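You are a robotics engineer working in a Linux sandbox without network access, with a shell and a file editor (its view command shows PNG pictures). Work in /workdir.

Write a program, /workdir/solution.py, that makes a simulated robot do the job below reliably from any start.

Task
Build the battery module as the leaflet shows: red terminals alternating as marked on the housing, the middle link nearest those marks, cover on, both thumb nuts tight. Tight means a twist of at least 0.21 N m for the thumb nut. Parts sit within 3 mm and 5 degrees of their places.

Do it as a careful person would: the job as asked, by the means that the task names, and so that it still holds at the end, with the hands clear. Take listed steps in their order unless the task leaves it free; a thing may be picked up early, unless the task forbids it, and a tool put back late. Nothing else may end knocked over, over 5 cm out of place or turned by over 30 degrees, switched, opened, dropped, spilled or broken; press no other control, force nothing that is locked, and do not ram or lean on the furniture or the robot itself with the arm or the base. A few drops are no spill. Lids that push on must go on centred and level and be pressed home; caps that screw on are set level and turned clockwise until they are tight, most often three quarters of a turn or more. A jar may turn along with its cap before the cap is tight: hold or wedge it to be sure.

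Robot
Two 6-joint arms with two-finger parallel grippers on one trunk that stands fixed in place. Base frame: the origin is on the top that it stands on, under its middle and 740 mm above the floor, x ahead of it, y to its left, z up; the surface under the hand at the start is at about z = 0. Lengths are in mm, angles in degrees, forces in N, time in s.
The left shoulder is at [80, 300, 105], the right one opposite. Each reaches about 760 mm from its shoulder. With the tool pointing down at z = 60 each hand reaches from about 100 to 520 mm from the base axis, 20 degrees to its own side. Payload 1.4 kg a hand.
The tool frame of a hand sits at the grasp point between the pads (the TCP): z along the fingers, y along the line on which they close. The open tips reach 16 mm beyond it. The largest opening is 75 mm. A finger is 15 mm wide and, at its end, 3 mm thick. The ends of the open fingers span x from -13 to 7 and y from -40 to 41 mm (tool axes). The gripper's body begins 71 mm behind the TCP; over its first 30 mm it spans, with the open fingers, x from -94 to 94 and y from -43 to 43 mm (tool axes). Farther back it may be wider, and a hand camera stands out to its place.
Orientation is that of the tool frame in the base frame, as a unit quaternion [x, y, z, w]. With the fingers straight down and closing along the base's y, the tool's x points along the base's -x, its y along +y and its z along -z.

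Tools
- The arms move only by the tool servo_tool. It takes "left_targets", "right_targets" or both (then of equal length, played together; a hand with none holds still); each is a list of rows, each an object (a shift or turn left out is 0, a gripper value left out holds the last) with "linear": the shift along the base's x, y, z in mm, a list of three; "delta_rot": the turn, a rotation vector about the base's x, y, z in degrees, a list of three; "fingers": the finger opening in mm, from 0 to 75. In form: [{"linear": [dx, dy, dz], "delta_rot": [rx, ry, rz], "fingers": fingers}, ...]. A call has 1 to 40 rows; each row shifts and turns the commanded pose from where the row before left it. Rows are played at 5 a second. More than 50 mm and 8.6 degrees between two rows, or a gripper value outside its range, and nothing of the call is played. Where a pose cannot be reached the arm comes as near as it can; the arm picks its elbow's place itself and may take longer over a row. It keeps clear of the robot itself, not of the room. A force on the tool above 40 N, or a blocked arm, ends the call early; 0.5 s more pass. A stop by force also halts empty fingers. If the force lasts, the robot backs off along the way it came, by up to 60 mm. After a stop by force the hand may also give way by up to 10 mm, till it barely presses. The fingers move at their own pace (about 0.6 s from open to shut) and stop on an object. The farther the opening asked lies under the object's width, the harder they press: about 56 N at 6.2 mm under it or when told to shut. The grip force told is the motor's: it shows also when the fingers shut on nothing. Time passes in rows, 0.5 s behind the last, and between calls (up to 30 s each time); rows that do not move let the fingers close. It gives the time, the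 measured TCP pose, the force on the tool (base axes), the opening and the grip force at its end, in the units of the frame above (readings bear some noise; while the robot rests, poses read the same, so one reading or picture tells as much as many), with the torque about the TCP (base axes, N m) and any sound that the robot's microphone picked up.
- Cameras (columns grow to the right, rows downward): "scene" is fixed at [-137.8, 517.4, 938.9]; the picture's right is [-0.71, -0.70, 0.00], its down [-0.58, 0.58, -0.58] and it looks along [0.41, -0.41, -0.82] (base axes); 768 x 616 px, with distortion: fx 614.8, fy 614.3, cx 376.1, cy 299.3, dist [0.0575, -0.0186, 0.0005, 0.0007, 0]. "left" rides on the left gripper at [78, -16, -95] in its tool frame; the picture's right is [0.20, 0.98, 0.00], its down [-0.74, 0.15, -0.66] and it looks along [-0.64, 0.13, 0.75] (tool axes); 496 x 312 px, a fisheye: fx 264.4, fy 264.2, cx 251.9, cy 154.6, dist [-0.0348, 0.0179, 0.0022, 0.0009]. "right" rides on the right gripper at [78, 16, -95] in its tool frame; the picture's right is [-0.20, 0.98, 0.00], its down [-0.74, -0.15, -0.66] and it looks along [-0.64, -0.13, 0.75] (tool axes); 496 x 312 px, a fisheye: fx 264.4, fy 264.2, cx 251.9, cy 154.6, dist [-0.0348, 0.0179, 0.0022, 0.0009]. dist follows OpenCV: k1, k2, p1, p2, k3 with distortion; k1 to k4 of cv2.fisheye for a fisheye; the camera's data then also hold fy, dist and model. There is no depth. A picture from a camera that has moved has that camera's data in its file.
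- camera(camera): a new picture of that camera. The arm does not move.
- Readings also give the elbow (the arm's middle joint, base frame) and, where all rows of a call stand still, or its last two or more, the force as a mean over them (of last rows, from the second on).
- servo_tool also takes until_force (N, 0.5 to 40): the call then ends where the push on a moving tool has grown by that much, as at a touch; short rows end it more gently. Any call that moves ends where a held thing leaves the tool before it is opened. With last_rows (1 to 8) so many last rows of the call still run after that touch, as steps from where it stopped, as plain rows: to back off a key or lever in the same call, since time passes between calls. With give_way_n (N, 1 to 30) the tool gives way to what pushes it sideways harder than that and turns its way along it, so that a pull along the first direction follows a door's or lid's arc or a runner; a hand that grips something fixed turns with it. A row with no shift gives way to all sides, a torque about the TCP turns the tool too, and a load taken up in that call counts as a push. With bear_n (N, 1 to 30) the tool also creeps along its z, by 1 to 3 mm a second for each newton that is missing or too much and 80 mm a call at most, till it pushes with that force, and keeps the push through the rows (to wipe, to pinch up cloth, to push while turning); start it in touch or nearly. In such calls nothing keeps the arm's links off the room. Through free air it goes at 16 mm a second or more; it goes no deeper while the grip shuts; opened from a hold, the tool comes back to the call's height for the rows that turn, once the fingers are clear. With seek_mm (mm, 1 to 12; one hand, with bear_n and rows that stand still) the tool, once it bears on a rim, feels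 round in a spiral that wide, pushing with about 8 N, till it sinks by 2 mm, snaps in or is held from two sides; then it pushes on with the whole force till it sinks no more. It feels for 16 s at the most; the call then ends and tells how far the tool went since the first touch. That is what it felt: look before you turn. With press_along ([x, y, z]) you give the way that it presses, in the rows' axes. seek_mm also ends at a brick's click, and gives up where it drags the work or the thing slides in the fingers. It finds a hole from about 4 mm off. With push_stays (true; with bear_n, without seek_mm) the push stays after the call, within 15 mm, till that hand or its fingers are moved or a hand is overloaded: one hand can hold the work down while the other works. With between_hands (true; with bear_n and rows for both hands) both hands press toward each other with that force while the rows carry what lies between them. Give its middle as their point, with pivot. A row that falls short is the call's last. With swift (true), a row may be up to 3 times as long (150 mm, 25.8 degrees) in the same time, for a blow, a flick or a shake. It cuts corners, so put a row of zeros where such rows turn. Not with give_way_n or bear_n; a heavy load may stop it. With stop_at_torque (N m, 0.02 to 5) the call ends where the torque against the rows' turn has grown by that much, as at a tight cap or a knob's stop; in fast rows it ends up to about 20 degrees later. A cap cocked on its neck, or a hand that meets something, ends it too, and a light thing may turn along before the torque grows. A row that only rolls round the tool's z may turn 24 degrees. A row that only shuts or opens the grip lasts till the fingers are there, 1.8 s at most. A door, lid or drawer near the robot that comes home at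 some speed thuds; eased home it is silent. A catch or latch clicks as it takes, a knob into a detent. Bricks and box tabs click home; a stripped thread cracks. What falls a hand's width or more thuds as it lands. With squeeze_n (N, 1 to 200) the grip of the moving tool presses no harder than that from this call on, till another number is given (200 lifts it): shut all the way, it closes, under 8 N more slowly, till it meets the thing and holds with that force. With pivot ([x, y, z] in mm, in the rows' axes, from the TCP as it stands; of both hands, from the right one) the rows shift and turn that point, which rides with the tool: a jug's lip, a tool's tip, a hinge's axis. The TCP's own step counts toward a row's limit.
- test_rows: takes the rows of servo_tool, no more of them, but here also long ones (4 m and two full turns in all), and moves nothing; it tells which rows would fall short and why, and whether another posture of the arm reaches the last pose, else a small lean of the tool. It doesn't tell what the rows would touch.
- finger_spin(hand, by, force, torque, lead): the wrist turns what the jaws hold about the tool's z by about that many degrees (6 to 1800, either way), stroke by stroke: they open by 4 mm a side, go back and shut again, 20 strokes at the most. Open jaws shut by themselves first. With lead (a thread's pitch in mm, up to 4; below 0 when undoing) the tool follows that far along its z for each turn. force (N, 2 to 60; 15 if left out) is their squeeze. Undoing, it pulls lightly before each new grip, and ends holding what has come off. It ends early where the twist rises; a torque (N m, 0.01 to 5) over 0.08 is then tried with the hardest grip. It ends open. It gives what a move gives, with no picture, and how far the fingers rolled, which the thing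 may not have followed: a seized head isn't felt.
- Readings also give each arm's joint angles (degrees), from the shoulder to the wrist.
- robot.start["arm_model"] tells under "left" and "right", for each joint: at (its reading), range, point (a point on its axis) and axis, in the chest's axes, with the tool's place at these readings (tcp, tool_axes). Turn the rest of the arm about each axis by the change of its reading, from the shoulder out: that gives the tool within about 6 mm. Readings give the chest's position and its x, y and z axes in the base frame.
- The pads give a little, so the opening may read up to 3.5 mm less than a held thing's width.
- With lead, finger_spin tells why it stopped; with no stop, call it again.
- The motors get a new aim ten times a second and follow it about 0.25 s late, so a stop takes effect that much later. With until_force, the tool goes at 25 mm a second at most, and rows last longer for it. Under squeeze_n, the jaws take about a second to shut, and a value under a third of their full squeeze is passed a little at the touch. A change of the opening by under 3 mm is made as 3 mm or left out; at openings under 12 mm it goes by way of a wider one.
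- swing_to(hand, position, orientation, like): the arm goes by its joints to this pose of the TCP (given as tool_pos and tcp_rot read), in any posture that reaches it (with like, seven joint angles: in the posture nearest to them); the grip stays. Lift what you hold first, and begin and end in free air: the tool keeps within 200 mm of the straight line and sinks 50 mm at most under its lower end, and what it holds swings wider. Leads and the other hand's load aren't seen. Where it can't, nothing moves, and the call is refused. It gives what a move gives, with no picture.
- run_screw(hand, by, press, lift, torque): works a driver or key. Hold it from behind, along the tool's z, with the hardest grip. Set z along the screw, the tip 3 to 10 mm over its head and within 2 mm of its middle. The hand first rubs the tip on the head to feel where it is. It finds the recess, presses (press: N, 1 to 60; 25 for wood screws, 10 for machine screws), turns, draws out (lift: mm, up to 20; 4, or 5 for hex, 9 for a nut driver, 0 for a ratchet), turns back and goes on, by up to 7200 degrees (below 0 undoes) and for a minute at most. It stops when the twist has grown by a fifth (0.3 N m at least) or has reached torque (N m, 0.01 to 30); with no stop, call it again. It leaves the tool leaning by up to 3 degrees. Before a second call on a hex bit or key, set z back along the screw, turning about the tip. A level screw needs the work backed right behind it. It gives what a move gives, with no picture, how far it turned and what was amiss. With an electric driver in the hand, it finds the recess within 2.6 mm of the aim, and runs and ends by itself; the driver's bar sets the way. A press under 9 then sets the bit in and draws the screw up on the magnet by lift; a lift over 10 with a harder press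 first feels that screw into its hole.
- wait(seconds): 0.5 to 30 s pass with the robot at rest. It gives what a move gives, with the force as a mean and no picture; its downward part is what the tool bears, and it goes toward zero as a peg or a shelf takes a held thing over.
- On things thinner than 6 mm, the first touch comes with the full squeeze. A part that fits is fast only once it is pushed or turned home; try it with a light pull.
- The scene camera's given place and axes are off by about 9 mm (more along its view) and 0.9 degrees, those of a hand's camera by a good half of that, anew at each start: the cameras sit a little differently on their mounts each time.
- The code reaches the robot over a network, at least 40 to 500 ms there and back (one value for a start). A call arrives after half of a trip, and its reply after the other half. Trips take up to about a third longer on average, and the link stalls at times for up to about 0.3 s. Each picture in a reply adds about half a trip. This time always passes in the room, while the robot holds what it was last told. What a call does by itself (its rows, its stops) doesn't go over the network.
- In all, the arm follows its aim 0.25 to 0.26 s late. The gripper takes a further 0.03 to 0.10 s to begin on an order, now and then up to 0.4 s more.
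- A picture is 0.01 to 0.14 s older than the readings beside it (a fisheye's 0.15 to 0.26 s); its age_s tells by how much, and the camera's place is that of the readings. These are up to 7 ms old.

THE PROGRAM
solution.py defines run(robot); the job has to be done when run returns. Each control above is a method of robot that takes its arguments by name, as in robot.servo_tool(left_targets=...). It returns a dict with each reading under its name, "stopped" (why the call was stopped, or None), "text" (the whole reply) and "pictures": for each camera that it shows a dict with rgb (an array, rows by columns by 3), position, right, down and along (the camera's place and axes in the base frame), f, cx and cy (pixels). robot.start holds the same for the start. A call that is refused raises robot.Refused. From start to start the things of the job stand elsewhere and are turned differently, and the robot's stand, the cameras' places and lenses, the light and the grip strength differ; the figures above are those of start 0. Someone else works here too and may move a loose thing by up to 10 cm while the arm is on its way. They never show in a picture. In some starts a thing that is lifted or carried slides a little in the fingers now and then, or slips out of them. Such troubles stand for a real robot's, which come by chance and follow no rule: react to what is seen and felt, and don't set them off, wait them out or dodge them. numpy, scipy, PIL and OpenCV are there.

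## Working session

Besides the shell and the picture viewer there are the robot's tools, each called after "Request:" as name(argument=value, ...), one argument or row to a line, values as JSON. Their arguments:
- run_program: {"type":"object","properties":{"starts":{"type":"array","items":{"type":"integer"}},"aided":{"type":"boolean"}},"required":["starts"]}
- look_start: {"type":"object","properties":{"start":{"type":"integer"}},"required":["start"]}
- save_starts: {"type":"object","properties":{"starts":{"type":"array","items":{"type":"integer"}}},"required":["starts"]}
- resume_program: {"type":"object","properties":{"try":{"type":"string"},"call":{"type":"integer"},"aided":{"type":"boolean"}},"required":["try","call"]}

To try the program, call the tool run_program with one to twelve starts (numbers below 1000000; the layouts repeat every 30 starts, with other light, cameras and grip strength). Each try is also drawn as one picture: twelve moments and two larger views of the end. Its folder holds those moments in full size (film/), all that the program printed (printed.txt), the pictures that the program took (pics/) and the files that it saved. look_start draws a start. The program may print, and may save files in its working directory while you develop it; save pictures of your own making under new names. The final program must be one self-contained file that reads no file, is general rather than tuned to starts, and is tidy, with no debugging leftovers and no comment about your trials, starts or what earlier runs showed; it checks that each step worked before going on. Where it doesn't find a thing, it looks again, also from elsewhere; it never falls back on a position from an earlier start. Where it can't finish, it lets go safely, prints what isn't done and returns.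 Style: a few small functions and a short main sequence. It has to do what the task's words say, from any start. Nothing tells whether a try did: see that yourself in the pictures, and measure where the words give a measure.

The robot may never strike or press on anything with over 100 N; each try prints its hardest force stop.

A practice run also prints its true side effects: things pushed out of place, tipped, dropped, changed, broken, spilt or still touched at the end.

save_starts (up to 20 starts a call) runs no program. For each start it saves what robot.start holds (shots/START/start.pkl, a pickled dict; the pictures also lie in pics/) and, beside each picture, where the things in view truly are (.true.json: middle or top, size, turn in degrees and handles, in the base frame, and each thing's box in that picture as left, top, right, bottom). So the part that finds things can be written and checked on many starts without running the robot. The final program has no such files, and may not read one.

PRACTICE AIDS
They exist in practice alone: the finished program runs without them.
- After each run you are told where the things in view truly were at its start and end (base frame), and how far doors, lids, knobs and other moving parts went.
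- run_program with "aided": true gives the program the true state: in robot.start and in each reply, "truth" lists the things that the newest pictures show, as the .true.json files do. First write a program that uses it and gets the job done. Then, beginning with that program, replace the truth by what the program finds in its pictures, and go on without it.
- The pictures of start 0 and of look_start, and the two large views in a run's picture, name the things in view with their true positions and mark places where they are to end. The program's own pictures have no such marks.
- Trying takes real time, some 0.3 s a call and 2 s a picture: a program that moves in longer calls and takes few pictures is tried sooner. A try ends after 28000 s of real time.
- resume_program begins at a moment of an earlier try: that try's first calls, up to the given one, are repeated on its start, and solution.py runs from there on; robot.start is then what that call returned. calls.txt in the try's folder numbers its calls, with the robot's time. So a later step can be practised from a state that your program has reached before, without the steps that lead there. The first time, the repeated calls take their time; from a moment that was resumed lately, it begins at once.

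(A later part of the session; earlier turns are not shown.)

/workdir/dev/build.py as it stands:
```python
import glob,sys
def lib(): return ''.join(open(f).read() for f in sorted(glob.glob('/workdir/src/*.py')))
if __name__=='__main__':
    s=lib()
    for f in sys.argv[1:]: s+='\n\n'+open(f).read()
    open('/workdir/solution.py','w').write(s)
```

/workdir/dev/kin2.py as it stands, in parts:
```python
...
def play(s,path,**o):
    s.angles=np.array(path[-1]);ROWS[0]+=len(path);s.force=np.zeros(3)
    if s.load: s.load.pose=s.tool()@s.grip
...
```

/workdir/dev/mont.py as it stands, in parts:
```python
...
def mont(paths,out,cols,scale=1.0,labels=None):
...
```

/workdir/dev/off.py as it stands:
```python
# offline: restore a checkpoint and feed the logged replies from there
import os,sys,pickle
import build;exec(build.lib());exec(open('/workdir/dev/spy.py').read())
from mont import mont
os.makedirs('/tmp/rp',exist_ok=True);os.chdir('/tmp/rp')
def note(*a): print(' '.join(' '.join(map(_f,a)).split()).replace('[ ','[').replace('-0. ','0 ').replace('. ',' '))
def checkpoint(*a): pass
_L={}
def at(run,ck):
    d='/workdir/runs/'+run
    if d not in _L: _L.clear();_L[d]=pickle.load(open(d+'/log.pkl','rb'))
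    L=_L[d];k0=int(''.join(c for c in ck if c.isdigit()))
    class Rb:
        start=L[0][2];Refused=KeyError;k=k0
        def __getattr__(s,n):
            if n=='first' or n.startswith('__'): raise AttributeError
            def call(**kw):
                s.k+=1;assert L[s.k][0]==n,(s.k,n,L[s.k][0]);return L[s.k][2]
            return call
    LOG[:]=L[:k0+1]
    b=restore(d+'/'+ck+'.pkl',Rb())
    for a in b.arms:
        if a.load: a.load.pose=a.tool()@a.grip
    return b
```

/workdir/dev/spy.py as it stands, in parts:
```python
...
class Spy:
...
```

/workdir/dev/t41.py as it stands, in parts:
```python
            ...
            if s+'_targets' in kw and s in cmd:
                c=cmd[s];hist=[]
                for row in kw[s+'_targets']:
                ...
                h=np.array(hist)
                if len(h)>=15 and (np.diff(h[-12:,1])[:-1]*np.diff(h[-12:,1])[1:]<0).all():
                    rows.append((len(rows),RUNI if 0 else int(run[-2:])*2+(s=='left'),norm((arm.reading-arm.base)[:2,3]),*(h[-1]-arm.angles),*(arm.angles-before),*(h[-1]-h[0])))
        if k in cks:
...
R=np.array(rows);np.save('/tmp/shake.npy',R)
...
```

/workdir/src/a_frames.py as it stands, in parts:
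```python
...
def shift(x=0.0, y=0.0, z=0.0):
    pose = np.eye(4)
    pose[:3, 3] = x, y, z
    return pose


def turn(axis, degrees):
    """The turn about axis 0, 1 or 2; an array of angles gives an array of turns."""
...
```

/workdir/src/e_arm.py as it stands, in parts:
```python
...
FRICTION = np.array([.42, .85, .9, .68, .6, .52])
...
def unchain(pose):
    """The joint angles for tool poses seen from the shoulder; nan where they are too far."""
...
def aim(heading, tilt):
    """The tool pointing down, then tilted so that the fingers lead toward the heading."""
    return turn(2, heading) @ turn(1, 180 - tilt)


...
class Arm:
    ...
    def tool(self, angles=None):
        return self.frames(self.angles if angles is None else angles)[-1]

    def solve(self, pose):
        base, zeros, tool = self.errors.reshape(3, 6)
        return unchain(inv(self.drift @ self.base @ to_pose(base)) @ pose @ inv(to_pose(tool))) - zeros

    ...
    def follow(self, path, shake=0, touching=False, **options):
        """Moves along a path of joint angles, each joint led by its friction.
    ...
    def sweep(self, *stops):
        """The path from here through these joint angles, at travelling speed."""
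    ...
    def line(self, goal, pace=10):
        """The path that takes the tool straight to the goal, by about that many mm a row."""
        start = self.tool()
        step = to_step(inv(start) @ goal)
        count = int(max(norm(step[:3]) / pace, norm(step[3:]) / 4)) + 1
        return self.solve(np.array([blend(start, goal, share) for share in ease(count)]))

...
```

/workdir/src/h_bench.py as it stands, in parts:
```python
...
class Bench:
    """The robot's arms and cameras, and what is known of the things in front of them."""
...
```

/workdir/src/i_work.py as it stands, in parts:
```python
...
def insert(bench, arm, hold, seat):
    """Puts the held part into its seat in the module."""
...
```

View /tmp/a.png

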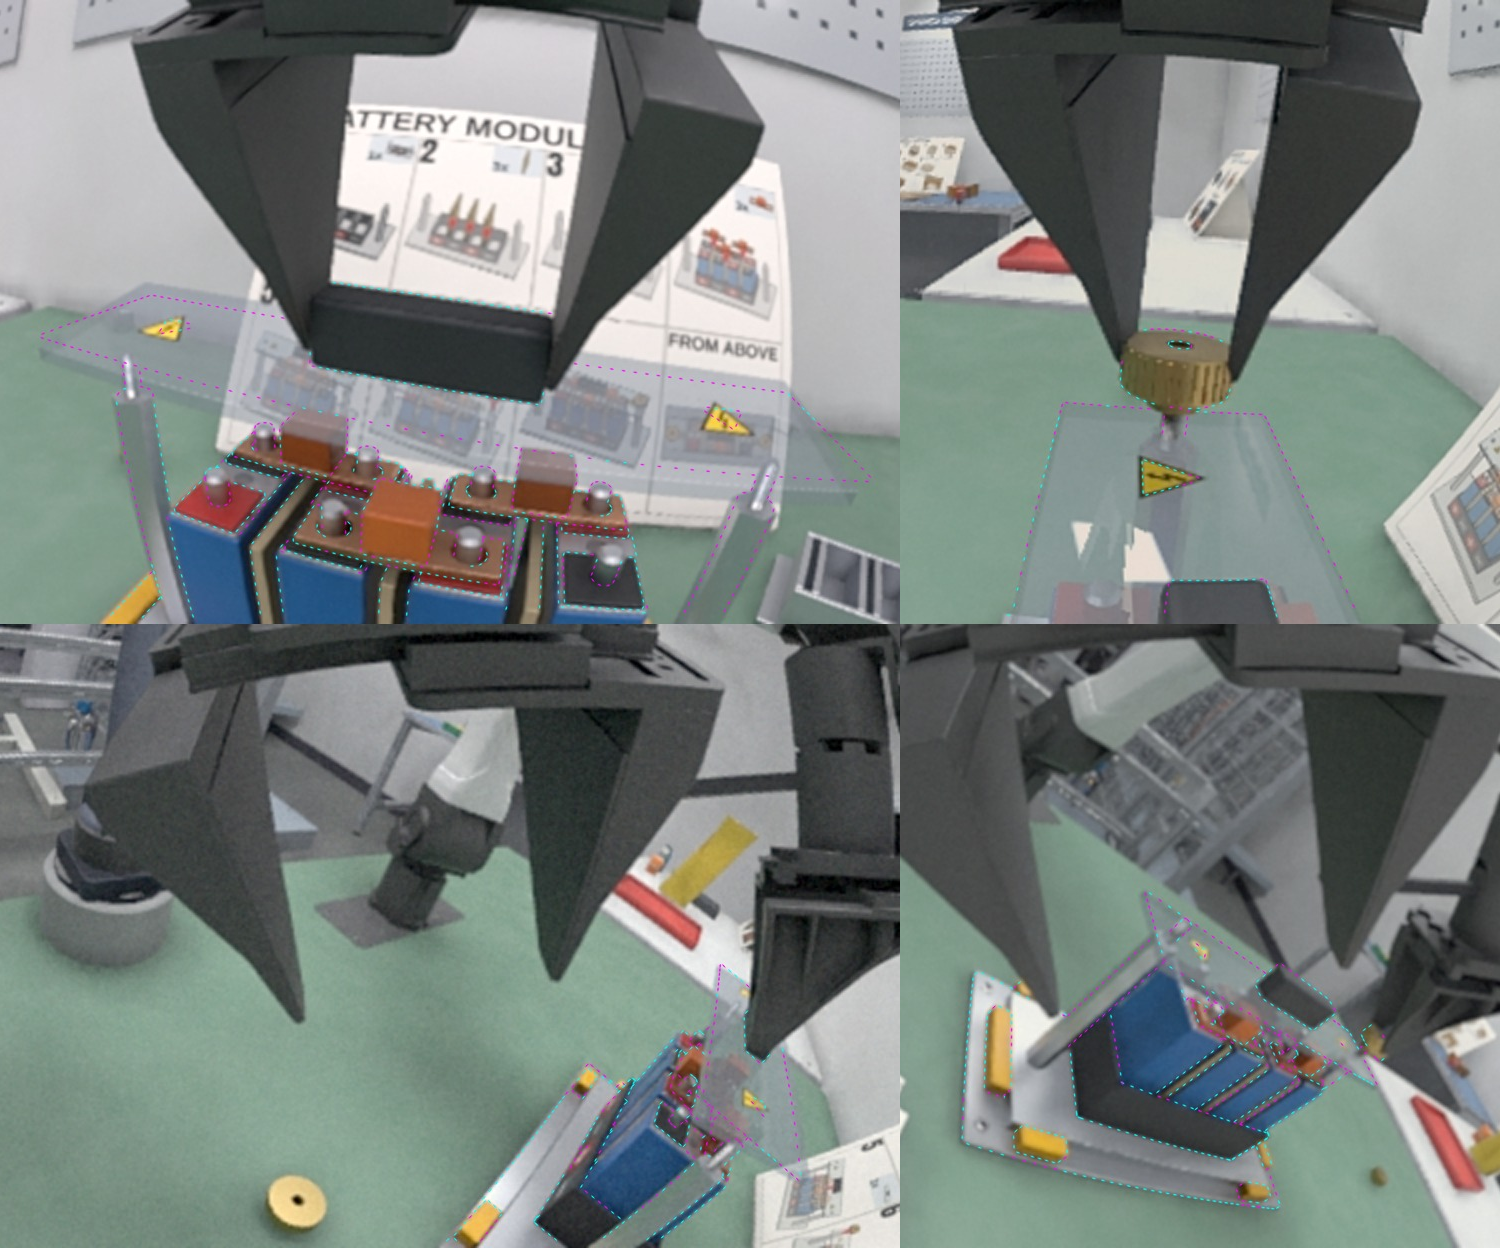

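```bash
cd /workdir/dev; export OMP_NUM_THREADS=1 OPENBLAS_NUM_THREADS=1; cat > plot.py <<'E'
import cv2,numpy as np
def scatter(x,y,c=None,title='',w=490,h=380,xr=None,yr=None):
    im=np.full((h,w,3),255,np.uint8);xr=xr or (min(x),max(x));yr=yr or (min(y),max(y))
    X=lambda v:int(35+(v-xr[0])/(xr[1]-xr[0])*(w-45));Y=lambda v:int(h-20-(v-yr[0])/(yr[1]-yr[0])*(h-40))
    for v in np.linspace(*xr,6): cv2.line(im,(X(v),0),(X(v),h),(225,)*3);cv2.putText(im,'%.3g'%v,(X(v)-15,h-4),0,.4,(0,0,0))
    for v in np.linspace(*yr,7): cv2.line(im,(0,Y(v)),(w,Y(v)),(225,)*3);cv2.putText(im,'%.2g'%v,(2,Y(v)),0,.4,(0,0,0))
    for i in range(len(x)):
        col=cv2.cvtColor(np.uint8([[[(0 if c is None else c[i]*37)%180,255,200]]]),cv2.COLOR_HSV2BGR)[0,0].tolist()
        cv2.circle(im,(X(x[i]),Y(y[i])),2,col,-1)
    cv2.putText(im,title,(60,14),0,.5,(0,0,0));return im
E
sed -i '/^import matplotlib/d;/^f,ax/,$d' t41.py; cat >> t41.py <<'E'
sys.path.insert(0,'/workdir/dev');from plot import scatter
c=np.unique(R[:,1],return_inverse=True)[1]
mont([scatter(R[:,2],R[:,3+j],c,'j%d cmd-read'%j,yr=(-1.5,1.5)) for j in range(6)],'/tmp/p.png',3)
E
python3 t41.py
```

```text
(no output)
```

View /tmp/p.png

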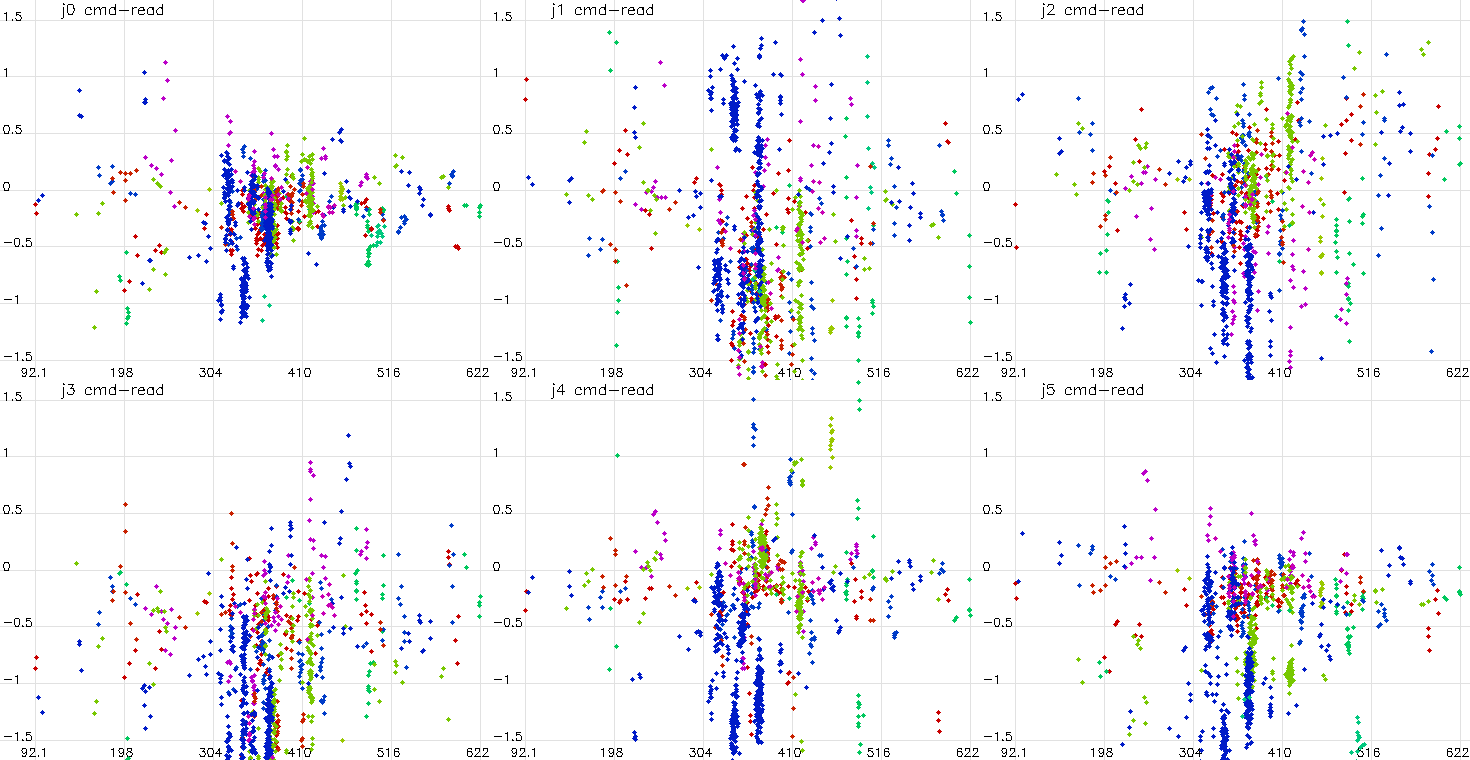

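```bash
cd /workdir/dev; export OMP_NUM_THREADS=1 OPENBLAS_NUM_THREADS=1; sed -i 's/if len(h)>=15 and/if 15<=len(h)<=16 and/; s/\*(h\[-1\]-h\[0\])))/*(h[-1]-prevc)))/; s/c=cmd\[s\];hist=\[\]/c=cmd[s];hist=[];prevc=unchain(inv(arm.base)@c)/' t41.py
sed -i 's/^                    rows.append(/                    if 15<=len(L[k-1][1].get(s+"_targets",[]))<=18 and abs(h[-1]-prevc).max()<1.5: rows.append(/' t41.py
sed -i '/^mont/d' t41.py; cat >> t41.py <<'E'
mont([scatter(R[m,15+j],R[m,9+j],c[m],'j%d dread vs dcmd %s'%(j,nm),xr=(-1,1),yr=(-1,1),h=330) for nm,m in(('near',R[:,2]<400),('mid',(R[:,2]>400)&(R[:,2]<480)),('far',R[:,2]>480)) for j in range(3)],'/tmp/p.png',3)
E
python3 t41.py
```

```text
(no output)
```

View /tmp/p.png

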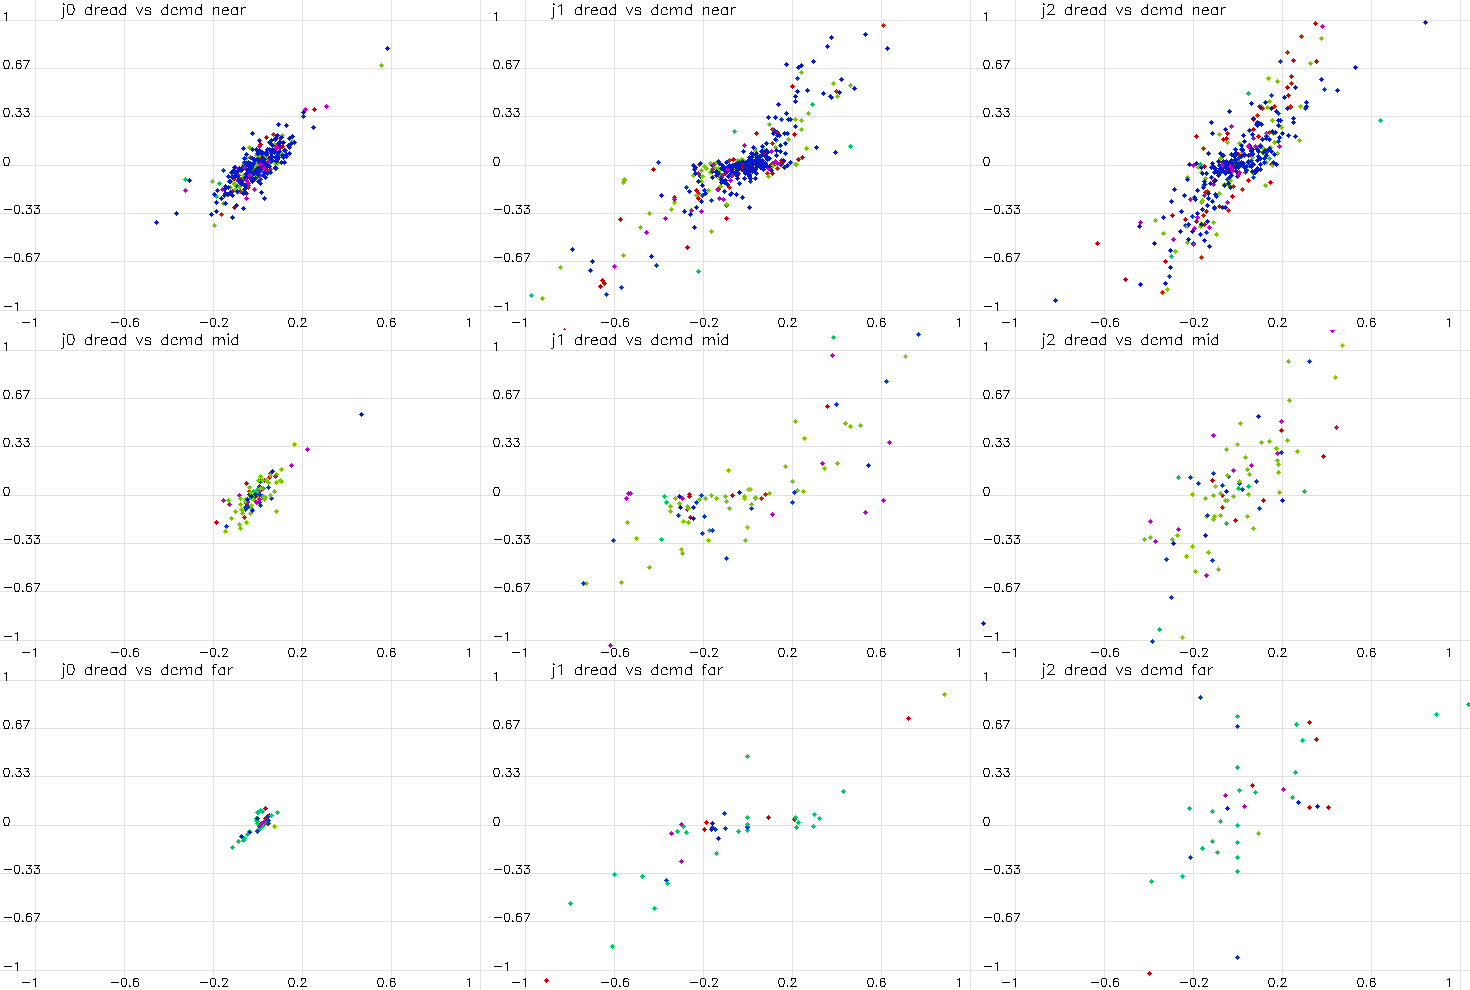

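```bash
cd /workdir/dev; cat > x9.py <<'E'
def run(robot):
    robot=Spy(robot);b=Bench(robot)
    for arm in b.arms:
      for reach,tilt in (330,20),(470,35),(620,55):
        goal=arm.solve(shift(*arm.base[:2,3])@turn(2,40*arm.sign)@shift(reach,0,250)@aim(0,tilt))
        arm.follow(arm.sweep(goal),shake=12);arm.follow([goal]*2,shake=12);arm.follow([goal]*2,shake=12)
        band=[]
        for s in (1,-1):
            arm.play(goal+np.outer(np.linspace(0,4*s,10),(1,1,1,0,0,0)));arm.play(goal+np.outer(np.linspace(4*s,0,14),(1,1,1,0,0,0)));band.append(arm.angles-goal)
        print(arm.side,reach,'friction',((band[0]-band[1])/2)[:3])
        for k,top in ((1,1),2.1),((1.25,1.1),2.1),((1.5,1.25),2.1),((1.8,1.5),2.1):
            out=[]
            for d in 0,.3,.3,0,-.3,-.3,0:
                waves=np.linspace(top,.7,12)*(-1)**np.arange(12)
                at_=goal+d*np.array([0,1,1,0,0,0])
                arm.play(at_+np.outer(np.r_[0,waves,0],FRICTION*(1,k[0],-k[1],1,1,1)));out.append(arm.angles-at_)
            out=np.array(out);print('  ',k,'j1',out[:,1],'j2',out[:,2])
E
python3 build.py spy.py x9.py
```

```text
(no output)
```

Request:
run_program(
  starts=[0,42,68],
  aided=true,
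)

```text
start 0: the program crashed; ended at 243 s after 70 calls; force stops 0; side effects: none; picture: runs/021_start0/film.png
truly, at the start (base frame, mm): small cell middle [134.0, 155.0, 54.0], turned 142.0 degrees; small cell middle [282.0, 525.0, 54.0], turned 6.0 degrees; small cell middle [491.0, 20.0, 54.0], turned -24.0 degrees; small cell middle [347.0, 517.0, 54.0], turned 37.0 degrees; cell separator middle [473.0, -123.0, 55.0], turned -100.0 degrees; cell link middle [175.0, -104.0, 9.0], turned -78.0 degrees; cell separator middle [466.0, -165.0, 55.0], turned -100.0 degrees; cell link middle [218.0, -160.0, 9.0], turned 179.0 degrees; cell separator middle [458.0, -206.0, 55.0], turned -100.0 degrees; cell link middle [266.0, -312.0, 9.0], turned 105.0 degrees; module cover middle [237.0, 210.0, 13.0], turned -79.0 degrees; thumb nut middle [405.0, 307.0, 8.0], turned 102.0 degrees; thumb nut middle [109.0, -101.0, 8.0], turned 172.0 degrees; slotted holder middle [466.0, -165.0, 17.0], turned -100.0 degrees; module housing middle [373.0, 100.0, 77.0], turned -90.0 degrees; leaflet middle [640.0, 11.0, 133.0], turned -90.0 degrees
truly, at the end (base frame, mm): small cell middle [134.0, 155.0, 54.0], turned 142.0 degrees; small cell middle [282.0, 525.0, 54.0], turned 6.0 degrees; small cell middle [491.0, 20.0, 54.0], turned -24.0 degrees; small cell middle [347.0, 517.0, 54.0], turned 37.0 degrees; cell separator middle [473.0, -123.0, 55.0], turned -100.0 degrees; cell link middle [175.0, -104.0, 9.0], turned -78.0 degrees; cell separator middle [466.0, -165.0, 55.0], turned -100.0 degrees; cell link middle [218.0, -160.0, 9.0], turned 179.0 degrees; cell separator middle [458.0, -206.0, 55.0], turned -100.0 degrees; cell link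 middle [266.0, -312.0, 9.0], turned 105.0 degrees; module cover middle [237.0, 210.0, 13.0], turned -79.0 degrees; thumb nut middle [405.0, 307.0, 8.0], turned 102.0 degrees; thumb nut middle [109.0, -101.0, 8.0], turned 172.0 degrees; slotted holder middle [466.0, -165.0, 17.0], turned -100.0 degrees; leaflet middle [640.0, 11.0, 133.0], turned -90.0 degrees; module housing middle [373.0, 100.0, 77.0], turned -90.0 degrees
left 330 friction [0.52 1.04 0.59]
   (1, 1) j1 [ 0.15 -0.31  0.03  0.12  0.33  0.32  0.02] j2 [-0.3   0.07 -0.29  0.09 -0.1  -0.51 -0.42]
   (1.25, 1.1) j1 [-0.1   0.65  0.05  0.01  0.11 -0.07  0.02] j2 [-0.52 -0.99 -0.22 -0.21 -0.21 -0.22 -0.71]
   (1.5, 1.25) j1 [0.32 0.18 0.26 0.11 0.12 0.19 0.04] j2 [-1.03 -0.82 -1.1  -0.64 -0.5  -0.62 -0.19]
   (1.8, 1.5) j1 [ 0.04 -0.18  0.3  -0.02  0.17 -0.16  0.08] j2 [-0.89 -0.59 -0.72 -0.64 -0.77  0.13 -0.83]
left 470 friction [0.26 0.99 1.11]
   (1, 1) j1 [ 0.06 -0.07 -0.13 -0.02  0.17  0.05  0.36] j2 [-0.3  -0.86  0.29  1.01  0.41  0.64 -0.19]
   (1.25, 1.1) j1 [0.3  0.03 0.21 0.6  0.36 0.3  0.19] j2 [-0.36 -0.42 -1.45 -1.48  0.62  0.01  1.12]
   (1.5, 1.25) j1 [ 0.11 -0.07  0.    0.67 -0.09 -0.17  0.28] j2 [ 0.53 -0.16  0.62 -0.9   0.16  0.05  0.03]
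   (1.8, 1.5) j1 [0.06 0.03 0.88 0.89 0.39 0.48 0.37] j2 [ 0.2  -0.36 -1.57 -1.16  0.73 -2.07 -0.28]
Traceback (most recent call last):
  File "solution.py", line 1669, in run
    arm.follow(arm.sweep(goal),shake=12);arm.follow([goal]*2,shake=12);arm.follow([goal]*2,shake=12)
               ~~~~~~~~~^^^^^^
  File "solution.py", line 641, in sweep
    moments = ease(int(times[-1] * 1.4) + 2) * times[-1]
                   ~~~^^^^^^^^^^^^^^^^^
ValueError: cannot convert float NaN to integer

start 42: the program crashed; ended at 244 s after 70 calls; force stops 0; side effects: none; picture: runs/021_start42/film.png
truly, at the start (base frame, mm): small cell middle [488.0, 163.0, 54.0], turned -107.0 degrees; small cell middle [130.0, 131.0, 54.0], turned 176.0 degrees; small cell middle [267.0, 369.0, 54.0], turned -94.0 degrees; small cell middle [274.0, 295.0, 54.0], turned -6.0 degrees; cell separator middle [470.0, -112.0, 55.0], turned -102.0 degrees; cell link middle [270.0, -188.0, 9.0], turned -124.0 degrees; cell separator middle [461.0, -153.0, 55.0], turned -102.0 degrees; cell link middle [363.0, -109.0, 9.0], turned -149.0 degrees; cell separator middle [452.0, -195.0, 55.0], turned -102.0 degrees; cell link middle [193.0, -208.0, 9.0], turned -23.0 degrees; module cover middle [256.0, 27.0, 13.0], turned -90.0 degrees; thumb nut middle [204.0, 401.0, 8.0], turned 3.0 degrees; thumb nut middle [168.0, -11.0, 8.0], turned 64.0 degrees; slotted holder middle [461.0, -153.0, 17.0], turned -102.0 degrees; module housing middle [373.0, 100.0, 77.0], turned -90.0 degrees; leaflet middle [643.0, 100.0, 133.0], turned -93.0 degrees
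truly, at the end (base frame, mm): small cell middle [488.0, 163.0, 54.0], turned -107.0 degrees; small cell middle [130.0, 131.0, 54.0], turned 176.0 degrees; small cell middle [267.0, 369.0, 54.0], turned -94.0 degrees; small cell middle [274.0, 295.0, 54.0], turned -6.0 degrees; cell separator middle [470.0, -112.0, 55.0], turned -102.0 degrees; cell link middle [270.0, -188.0, 9.0], turned -124.0 degrees; cell separator middle [461.0, -153.0, 55.0], turned -102.0 degrees; cell link middle [363.0, -109.0, 9.0], turned -149.0 degrees; cell separator middle [452.0, -195.0, 55.0], turned -102.0 degrees; cell link middle [193.0, -208.0, 9.0], turned -23.0 degrees; module cover middle [256.0, 27.0, 13.0], turned -90.0 degrees; thumb nut middle [204.0, 401.0, 8.0], turned 3.0 degrees; thumb nut middle [168.0, -11.0, 8.0], turned 64.0 degrees; slotted holder middle [461.0, -153.0, 17.0], turned -102.0 degrees; module housing middle [373.0, 100.0, 77.0], turned -90.0 degrees
left 330 friction [0.38 1.03 0.5 ]
   (1, 1) j1 [-0.24 -0.47 -0.37 -0.05  0.14  0.15  0.21] j2 [-0.09  0.32 -0.41 -0.08 -0.2  -0.28 -0.59]
   (1.25, 1.1) j1 [ 0.04 -0.02  0.23  0.46  0.45  0.43  0.3 ] j2 [-0.32 -0.33 -0.76 -0.99 -0.68 -0.77 -0.82]
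   (1.5, 1.25) j1 [0.46 0.26 0.19 0.33 0.25 0.14 0.43] j2 [-0.86 -0.57 -0.62 -0.69 -0.49 -0.5  -0.78]
   (1.8, 1.5) j1 [0.23 0.57 0.24 0.14 0.2  0.21 0.33] j2 [-0.8  -1.11 -0.69 -0.48 -0.41 -0.59 -0.78]
left 470 friction [ 0.17  1.45 -0.29]
   (1, 1) j1 [-0.35 -0.46 -0.48 -0.41 -0.35  0.27 -0.12] j2 [ 0.62  0.75  0.92  0.13 -0.96  0.83  0.81]
   (1.25, 1.1) j1 [-0.   -0.15 -0.31  0.18  0.29  0.3  -0.05] j2 [-0.16  0.72 -0.26  0.04 -0.78 -0.59  0.73]
   (1.5, 1.25) j1 [-0.22  0.09  0.15 -0.29 -0.58  0.51  0.31] j2 [ 1.62 -0.1  -1.39 -1.29 -0.77 -0.47 -0.37]
   (1.8, 1.5) j1 [-0.41  0.09 -0.37  0.   -0.28  0.55 -0.03] j2 [-1.18  0.44 -0.84 -1.52 -0.67 -1.3  -1.26]
Traceback (most recent call last):
  File "solution.py", line 1669, in run
    arm.follow(arm.sweep(goal),shake=12);arm.follow([goal]*2,shake=12);arm.follow([goal]*2,shake=12)
               ~~~~~~~~~^^^^^^
  File "solution.py", line 641, in sweep
    moments = ease(int(times[-1] * 1.4) + 2) * times[-1]
                   ~~~^^^^^^^^^^^^^^^^^
ValueError: cannot convert float NaN to integer

start 68: the program crashed; ended at 241 s after 70 calls; force stops 0; side effects: none; picture: runs/021_start68/film.png
truly, at the start (base frame, mm): small cell middle [14.0, 133.0, 54.0], turned -18.0 degrees; small cell middle [518.0, 453.0, 54.0], turned -77.0 degrees; small cell middle [167.0, 313.0, 54.0], turned -33.0 degrees; small cell middle [334.0, 437.0, 54.0], turned 29.0 degrees; cell separator middle [466.0, -74.0, 55.0], turned -122.0 degrees; cell link middle [270.0, -99.0, 9.0], turned -46.0 degrees; cell separator middle [444.0, -109.0, 55.0], turned -122.0 degrees; cell link middle [339.0, -90.0, 9.0], turned 78.0 degrees; cell separator middle [422.0, -145.0, 55.0], turned -122.0 degrees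; cell link middle [176.0, -161.0, 9.0], turned 14.0 degrees; module cover middle [251.0, 158.0, 13.0], turned -89.0 degrees; thumb nut middle [491.0, 373.0, 8.0], turned 3.0 degrees; thumb nut middle [244.0, -21.0, 8.0], turned -97.0 degrees; module housing middle [373.0, 150.0, 77.0], turned -90.0 degrees; slotted holder middle [444.0, -109.0, 17.0], turned -122.0 degrees; leaflet middle [634.0, 122.0, 133.0], turned -89.0 degrees
truly, at the end (base frame, mm): small cell middle [14.0, 133.0, 54.0], turned -18.0 degrees; small cell middle [518.0, 453.0, 54.0], turned -77.0 degrees; small cell middle [167.0, 313.0, 54.0], turned -33.0 degrees; small cell middle [334.0, 437.0, 54.0], turned 29.0 degrees; cell separator middle [466.0, -74.0, 55.0], turned -122.0 degrees; cell link middle [270.0, -99.0, 9.0], turned -46.0 degrees; cell separator middle [444.0, -109.0, 55.0], turned -122.0 degrees; cell link middle [339.0, -90.0, 9.0], turned 78.0 degrees; cell separator middle [422.0, -145.0, 55.0], turned -122.0 degrees; cell link middle [176.0, -161.0, 9.0], turned 14.0 degrees; module cover middle [251.0, 158.0, 13.0], turned -89.0 degrees; thumb nut middle [491.0, 373.0, 8.0], turned 3.0 degrees; thumb nut middle [244.0, -21.0, 8.0], turned -97.0 degrees; slotted holder middle [444.0, -109.0, 17.0], turned -122.0 degrees
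left 330 friction [0.45 1.13 0.56]
   (1, 1) j1 [-0.3  -0.36 -0.29 -0.07  0.16  0.12 -0.16] j2 [0.37 0.1  0.12 0.49 0.51 0.3  0.3 ]
   (1.25, 1.1) j1 [-0.03 -0.24 -0.15 -0.08  0.12  0.13 -0.15] j2 [ 0.02 -0.3   0.33  0.46 -0.03 -0.03  0.11]
   (1.5, 1.25) j1 [-0.16 -0.38 -0.08 -0.03 -0.19 -0.05  0.2 ] j2 [ 0.4   0.71  0.31  0.1   0.58  0.19 -0.11]
   (1.8, 1.5) j1 [ 0.04 -0.17  0.01 -0.17 -0.26 -0.25  0.04] j2 [-0.2   0.37  0.07  0.51  0.31  0.21  0.03]
left 470 friction [ 0.45  1.54 -0.23]
   (1, 1) j1 [-0.12 -0.09  0.1   0.63  0.6   1.14  0.41] j2 [ 0.21  0.23 -0.07 -0.04  0.14 -1.26 -0.67]
   (1.25, 1.1) j1 [0.58 0.42 0.26 0.62 0.89 0.99 0.49] j2 [ 0.12 -0.56  0.75 -0.35 -0.26  0.04  0.33]
   (1.5, 1.25) j1 [0.57 0.66 0.78 0.61 1.16 0.98 0.71] j2 [ 0.1  -1.1  -0.08  0.75 -0.51 -0.48 -0.94]
   (1.8, 1.5) j1 [0.93 0.78 0.59 0.33 0.79 0.4  0.28] j2 [-1.07 -0.88 -0.15  0.63  0.52  1.33  0.72]
Traceback (most recent call last):
  File "solution.py", line 1669, in run
    arm.follow(arm.sweep(goal),shake=12);arm.follow([goal]*2,shake=12);arm.follow([goal]*2,shake=12)
               ~~~~~~~~~^^^^^^
  File "solution.py", line 641, in sweep
    moments = ease(int(times[-1] * 1.4) + 2) * times[-1]
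                   ~~~^^^^^^^^^^^^^^^^^
ValueError: cannot convert float NaN to integer
```

```bash
cd /workdir/dev; cat > x9.py <<'E'
def run(robot):
    robot=Spy(robot);b=Bench(robot);arm=b.arms[1]
    for reach,tilt in (330,20),(480,35),(620,55):
        goal=arm.solve(shift(*arm.base[:2,3])@turn(2,40*arm.sign)@shift(reach,0,110)@aim(-40,tilt))
        arm.follow(arm.sweep(goal),shake=12);arm.follow([goal]*2,shake=12);arm.follow([goal]*2,shake=12)
        band=[]
        for s in (1,-1):
            arm.play(goal+np.outer(np.linspace(0,3*s,10),(1,1,-1,1,1,1)));arm.play(goal+np.outer(np.linspace(3*s,0,14),(1,1,-1,1,1,1)));band.append(arm.angles-goal)
        print(reach,goal.round(),'friction',((band[0]-band[1])/2))
        alt=lambda top,end,n:np.linspace(top,end,n)*(-1)**np.arange(n)
        for name,k,waves in ('now',(1,1),alt(2.1,.7,12)),('x1.3',(1.3,1),alt(2.1,.7,12)),('x1.6',(1.6,1),alt(2.1,.7,12)),('x1.3 long',(1.3,1),alt(2.3,.8,20)),('slow',(1.3,1),np.repeat(alt(1.5,.7,8),2)):
            out=[]
            for d in 0,.3,0,-.3,0,.3,-.3,.3,-.3:
                at_=goal+d*np.array([0,1,-1,0,0,0])
                arm.play(at_+np.outer(np.r_[0,waves,0],FRICTION*(1,k[0],-k[1],1,1,1)))
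                out.append((d,*(arm.angles-at_)[1:3],*(turn(2,40)@(arm.tool()-arm.tool(at_)))[:3,3]))
            out=np.array(out);print('  %-10s'%name,'sd j1,j2,out,side,z',out[:,1:].std(0),'slope',np.polyfit(out[:,0],out[:,1:3],1)[0])
E
python3 build.py spy.py x9.py; python3 - <<'E'
import build;exec(build.lib())
for reach,tilt in (330,20),(480,35),(620,55): print(unchain(shift(reach,0,5)@aim(0,tilt)).round())
E
```

```text
[  0.   4. 104.  52.  -0.   0.]
[ 0. 24. 83. 38. -0.  0.]
[ 0. 42. 66. 17. -0.  0.]
```

Request:
run_program(
  starts=[0,42,68],
  aided=true,
)

```text
start 0: the program ran to its end; ended at 608 s after 156 calls; force stops 0; side effects: none; picture: runs/022_start0/film.png
truly, at the start (base frame, mm): small cell middle [134.0, 155.0, 54.0], turned 142.0 degrees; small cell middle [282.0, 525.0, 54.0], turned 6.0 degrees; small cell middle [491.0, 20.0, 54.0], turned -24.0 degrees; small cell middle [347.0, 517.0, 54.0], turned 37.0 degrees; cell separator middle [473.0, -123.0, 55.0], turned -100.0 degrees; cell link middle [175.0, -104.0, 9.0], turned -78.0 degrees; cell separator middle [466.0, -165.0, 55.0], turned -100.0 degrees; cell link middle [218.0, -160.0, 9.0], turned 179.0 degrees; cell separator middle [458.0, -206.0, 55.0], turned -100.0 degrees; cell link middle [266.0, -312.0, 9.0], turned 105.0 degrees; module cover middle [237.0, 210.0, 13.0], turned -79.0 degrees; thumb nut middle [405.0, 307.0, 8.0], turned 102.0 degrees; thumb nut middle [109.0, -101.0, 8.0], turned 172.0 degrees; slotted holder middle [466.0, -165.0, 17.0], turned -100.0 degrees; module housing middle [373.0, 100.0, 77.0], turned -90.0 degrees; leaflet middle [640.0, 11.0, 133.0], turned -90.0 degrees
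truly, at the end (base frame, mm): small cell middle [134.0, 155.0, 54.0], turned 142.0 degrees; small cell middle [282.0, 525.0, 54.0], turned 6.0 degrees; small cell middle [491.0, 20.0, 54.0], turned -24.0 degrees; small cell middle [347.0, 517.0, 54.0], turned 37.0 degrees; cell separator middle [473.0, -123.0, 55.0], turned -100.0 degrees; cell link middle [175.0, -104.0, 9.0], turned -78.0 degrees; cell separator middle [466.0, -165.0, 55.0], turned -100.0 degrees; cell link middle [218.0, -160.0, 9.0], turned 179.0 degrees; cell separator middle [458.0, -206.0, 55.0], turned -100.0 degrees; cell link middle [266.0, -312.0, 9.0], turned 105.0 degrees; module cover middle [237.0, 210.0, 13.0], turned -79.0 degrees; thumb nut middle [405.0, 307.0, 8.0], turned 102.0 degrees; thumb nut middle [109.0, -101.0, 8.0], turned 172.0 degrees; module housing middle [373.0, 100.0, 77.0], turned -90.0 degrees; leaflet middle [640.0, 11.0, 133.0], turned -90.0 degrees
330 [-38.   6. 101.  58.  13.  40.] friction [ 0.39  0.91 -0.93  0.81  0.7   0.7 ]
  now        sd j1,j2,out,side,z [0.2  0.17 0.72 0.46 0.69] slope [-0.69  0.37]
  x1.3       sd j1,j2,out,side,z [0.1  0.11 0.56 0.47 0.42] slope [-0.11  0.23]
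  x1.6       sd j1,j2,out,side,z [0.14 0.15 0.7  0.3  0.84] slope [0.05 0.33]
  x1.3 long  sd j1,j2,out,side,z [0.08 0.15 0.51 0.23 0.43] slope [-0.16  0.35]
  slow       sd j1,j2,out,side,z [0.13 0.15 0.34 0.59 0.54] slope [ 0.27 -0.07]
480 [-35.  30.  73.  51.  24.  39.] friction [ 0.39  1.5  -1.24  1.11  0.8   0.85]
  now        sd j1,j2,out,side,z [0.25 0.12 0.42 0.46 1.96] slope [-0.89  0.1 ]
  x1.3       sd j1,j2,out,side,z [0.2  0.4  0.98 0.35 2.28] slope [-0.81  0.22]
  x1.6       sd j1,j2,out,side,z [0.2  0.3  0.81 0.44 1.11] slope [-0.52  0.43]
  x1.3 long  sd j1,j2,out,side,z [0.19 0.34 0.59 0.39 2.32] slope [-0.52 -0.39]
  slow       sd j1,j2,out,side,z [0.19 0.31 0.9  0.64 1.42] slope [-0.68  0.42]
620 [-32.  56.  37.  42.  37.  32.] friction [ 0.4   0.8  -1.17  1.14  0.95  0.65]
  now        sd j1,j2,out,side,z [0.36 0.9  1.11 0.6  5.34] slope [-1.24  2.05]
  x1.3       sd j1,j2,out,side,z [0.31 0.94 1.2  0.48 4.52] slope [-0.99  0.97]
  x1.6       sd j1,j2,out,side,z [0.39 0.88 1.08 0.6  5.34] slope [-1.2  -0.24]
  x1.3 long  sd j1,j2,out,side,z [0.23 0.56 0.62 0.26 2.82] slope [-0.1   1.15]
  slow       sd j1,j2,out,side,z [0.32 0.74 0.89 0.65 2.93] slope [-0.71  1.35]

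start 42: the program ran to its end; ended at 608 s after 156 calls; force stops 0; side effects: none; picture: runs/022_start42/film.png
truly, at the start (base frame, mm): small cell middle [488.0, 163.0, 54.0], turned -107.0 degrees; small cell middle [130.0, 131.0, 54.0], turned 176.0 degrees; small cell middle [267.0, 369.0, 54.0], turned -94.0 degrees; small cell middle [274.0, 295.0, 54.0], turned -6.0 degrees; cell separator middle [470.0, -112.0, 55.0], turned -102.0 degrees; cell link middle [270.0, -188.0, 9.0], turned -124.0 degrees; cell separator middle [461.0, -153.0, 55.0], turned -102.0 degrees; cell link middle [363.0, -109.0, 9.0], turned -149.0 degrees; cell separator middle [452.0, -195.0, 55.0], turned -102.0 degrees; cell link middle [193.0, -208.0, 9.0], turned -23.0 degrees; module cover middle [256.0, 27.0, 13.0], turned -90.0 degrees; thumb nut middle [204.0, 401.0, 8.0], turned 3.0 degrees; thumb nut middle [168.0, -11.0, 8.0], turned 64.0 degrees; slotted holder middle [461.0, -153.0, 17.0], turned -102.0 degrees; module housing middle [373.0, 100.0, 77.0], turned -90.0 degrees; leaflet middle [643.0, 100.0, 133.0], turned -93.0 degrees
truly, at the end (base frame, mm): small cell middle [488.0, 163.0, 54.0], turned -107.0 degrees; small cell middle [130.0, 131.0, 54.0], turned 176.0 degrees; small cell middle [267.0, 369.0, 54.0], turned -94.0 degrees; small cell middle [274.0, 295.0, 54.0], turned -6.0 degrees; cell separator middle [470.0, -112.0, 55.0], turned -102.0 degrees; cell link middle [270.0, -188.0, 9.0], turned -124.0 degrees; cell separator middle [461.0, -153.0, 55.0], turned -102.0 degrees; cell link middle [363.0, -109.0, 9.0], turned -149.0 degrees; cell separator middle [452.0, -195.0, 55.0], turned -102.0 degrees; cell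 link middle [193.0, -208.0, 9.0], turned -23.0 degrees; module cover middle [256.0, 27.0, 13.0], turned -90.0 degrees; thumb nut middle [204.0, 401.0, 8.0], turned 3.0 degrees; thumb nut middle [168.0, -11.0, 8.0], turned 64.0 degrees; module housing middle [373.0, 100.0, 77.0], turned -90.0 degrees; leaflet middle [643.0, 100.0, 133.0], turned -93.0 degrees
330 [-38.   6. 101.  58.  13.  40.] friction [ 0.49  1.3  -1.15  0.9   0.96  0.75]
  now        sd j1,j2,out,side,z [0.21 0.14 0.45 0.41 1.08] slope [-0.78  0.29]
  x1.3       sd j1,j2,out,side,z [0.09 0.16 0.42 0.15 0.8 ] slope [-0.13 -0.35]
  x1.6       sd j1,j2,out,side,z [0.09 0.09 0.35 0.6  0.3 ] slope [ 0.1  -0.06]
  x1.3 long  sd j1,j2,out,side,z [0.13 0.13 0.44 0.26 0.59] slope [ 0.1  -0.22]
  slow       sd j1,j2,out,side,z [0.06 0.06 0.28 0.35 0.24] slope [0.08 0.07]
480 [-35.  30.  73.  51.  24.  39.] friction [ 0.18  1.51 -0.71  0.63  0.74  0.65]
  now        sd j1,j2,out,side,z [0.35 0.27 0.56 0.37 3.32] slope [-0.88 -0.67]
  x1.3       sd j1,j2,out,side,z [0.23 0.25 0.62 0.38 1.15] slope [-0.92  0.69]
  x1.6       sd j1,j2,out,side,z [0.24 0.23 0.67 0.22 1.11] slope [-0.79  0.75]
  x1.3 long  sd j1,j2,out,side,z [0.21 0.25 0.73 0.46 1.36] slope [-0.41 -0.12]
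  slow       sd j1,j2,out,side,z [0.14 0.21 0.41 0.54 1.91] slope [-0.5  -0.58]
620 [-32.  56.  37.  42.  37.  32.] friction [ 0.32  1.24 -0.38  0.75  0.99  0.65]
  now        sd j1,j2,out,side,z [0.34 0.58 0.92 0.4  3.86] slope [-0.83  1.46]
  x1.3       sd j1,j2,out,side,z [0.25 0.46 0.77 0.6  2.23] slope [-0.94  1.34]
  x1.6       sd j1,j2,out,side,z [0.22 0.36 0.97 0.3  3.06] slope [-0.57  0.49]
  x1.3 long  sd j1,j2,out,side,z [0.23 0.49 0.76 0.43 4.06] slope [-0.9  -0.35]
  slow       sd j1,j2,out,side,z [0.23 0.65 1.12 0.33 3.61] slope [-0.88  0.3 ]

start 68: the program ran to its end; ended at 601 s after 156 calls; force stops 0; side effects: none; picture: runs/022_start68/film.png
truly, at the start (base frame, mm): small cell middle [14.0, 133.0, 54.0], turned -18.0 degrees; small cell middle [518.0, 453.0, 54.0], turned -77.0 degrees; small cell middle [167.0, 313.0, 54.0], turned -33.0 degrees; small cell middle [334.0, 437.0, 54.0], turned 29.0 degrees; cell separator middle [466.0, -74.0, 55.0], turned -122.0 degrees; cell link middle [270.0, -99.0, 9.0], turned -46.0 degrees; cell separator middle [444.0, -109.0, 55.0], turned -122.0 degrees; cell link middle [339.0, -90.0, 9.0], turned 78.0 degrees; cell separator middle [422.0, -145.0, 55.0], turned -122.0 degrees; cell link middle [176.0, -161.0, 9.0], turned 14.0 degrees; module cover middle [251.0, 158.0, 13.0], turned -89.0 degrees; thumb nut middle [491.0, 373.0, 8.0], turned 3.0 degrees; thumb nut middle [244.0, -21.0, 8.0], turned -97.0 degrees; module housing middle [373.0, 150.0, 77.0], turned -90.0 degrees; slotted holder middle [444.0, -109.0, 17.0], turned -122.0 degrees; leaflet middle [634.0, 122.0, 133.0], turned -89.0 degrees
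truly, at the end (base frame, mm): small cell middle [14.0, 133.0, 54.0], turned -18.0 degrees; small cell middle [518.0, 453.0, 54.0], turned -77.0 degrees; small cell middle [167.0, 313.0, 54.0], turned -33.0 degrees; small cell middle [334.0, 437.0, 54.0], turned 29.0 degrees; cell separator middle [466.0, -74.0, 55.0], turned -122.0 degrees; cell link middle [270.0, -99.0, 9.0], turned -46.0 degrees; cell separator middle [444.0, -109.0, 55.0], turned -122.0 degrees; cell link middle [339.0, -90.0, 9.0], turned 78.0 degrees; cell separator middle [422.0, -145.0, 55.0], turned -122.0 degrees; cell link middle [176.0, -161.0, 9.0], turned 14.0 degrees; module cover middle [251.0, 158.0, 13.0], turned -89.0 degrees; thumb nut middle [491.0, 373.0, 8.0], turned 3.0 degrees; thumb nut middle [244.0, -21.0, 8.0], turned -97.0 degrees; module housing middle [373.0, 150.0, 77.0], turned -90.0 degrees; leaflet middle [634.0, 122.0, 133.0], turned -89.0 degrees; slotted holder middle [444.0, -109.0, 17.0], turned -122.0 degrees
330 [-38.   6. 101.  58.  13.  40.] friction [ 0.39  1.12 -1.05  0.92  0.71  0.5 ]
  now        sd j1,j2,out,side,z [0.18 0.15 0.63 0.38 0.74] slope [-0.58  0.14]
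  x1.3       sd j1,j2,out,side,z [0.09 0.11 0.44 0.25 0.37] slope [-0.2   0.18]
  x1.6       sd j1,j2,out,side,z [0.1  0.17 0.69 0.33 0.53] slope [-0.07  0.29]
  x1.3 long  sd j1,j2,out,side,z [0.12 0.14 0.32 0.34 0.48] slope [ 0.   -0.06]
  slow       sd j1,j2,out,side,z [0.14 0.11 0.28 0.35 0.6 ] slope [ 0.19 -0.17]
480 [-35.  30.  73.  51.  24.  39.] friction [ 0.41  1.25 -0.79  0.76  0.76  0.7 ]
  now        sd j1,j2,out,side,z [0.25 0.26 0.89 0.27 2.55] slope [-0.89 -0.03]
  x1.3       sd j1,j2,out,side,z [0.24 0.26 0.9  0.39 1.24] slope [-0.94  0.58]
  x1.6       sd j1,j2,out,side,z [0.2  0.33 0.61 0.27 1.27] slope [-0.74  0.67]
  x1.3 long  sd j1,j2,out,side,z [0.2  0.26 0.72 0.46 1.53] slope [-0.49 -0.13]
  slow       sd j1,j2,out,side,z [0.15 0.19 0.59 0.36 1.53] slope [-0.43 -0.37]
620 [-32.  56.  37.  42.  37.  32.] friction [ 0.36  0.53 -0.05  0.51  0.75  0.55]
  now        sd j1,j2,out,side,z [0.19 0.48 0.61 0.38 3.54] slope [-0.74 -0.81]
  x1.3       sd j1,j2,out,side,z [0.22 0.33 0.45 0.28 3.17] slope [-0.85 -0.47]
  x1.6       sd j1,j2,out,side,z [0.24 0.57 0.73 0.52 2.23] slope [-0.72  0.48]
  x1.3 long  sd j1,j2,out,side,z [0.37 0.58 0.73 0.4  3.24] slope [-0.92 -0.21]
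  slow       sd j1,j2,out,side,z [0.24 0.32 0.52 0.27 2.18] slope [-0.9   0.43]
```

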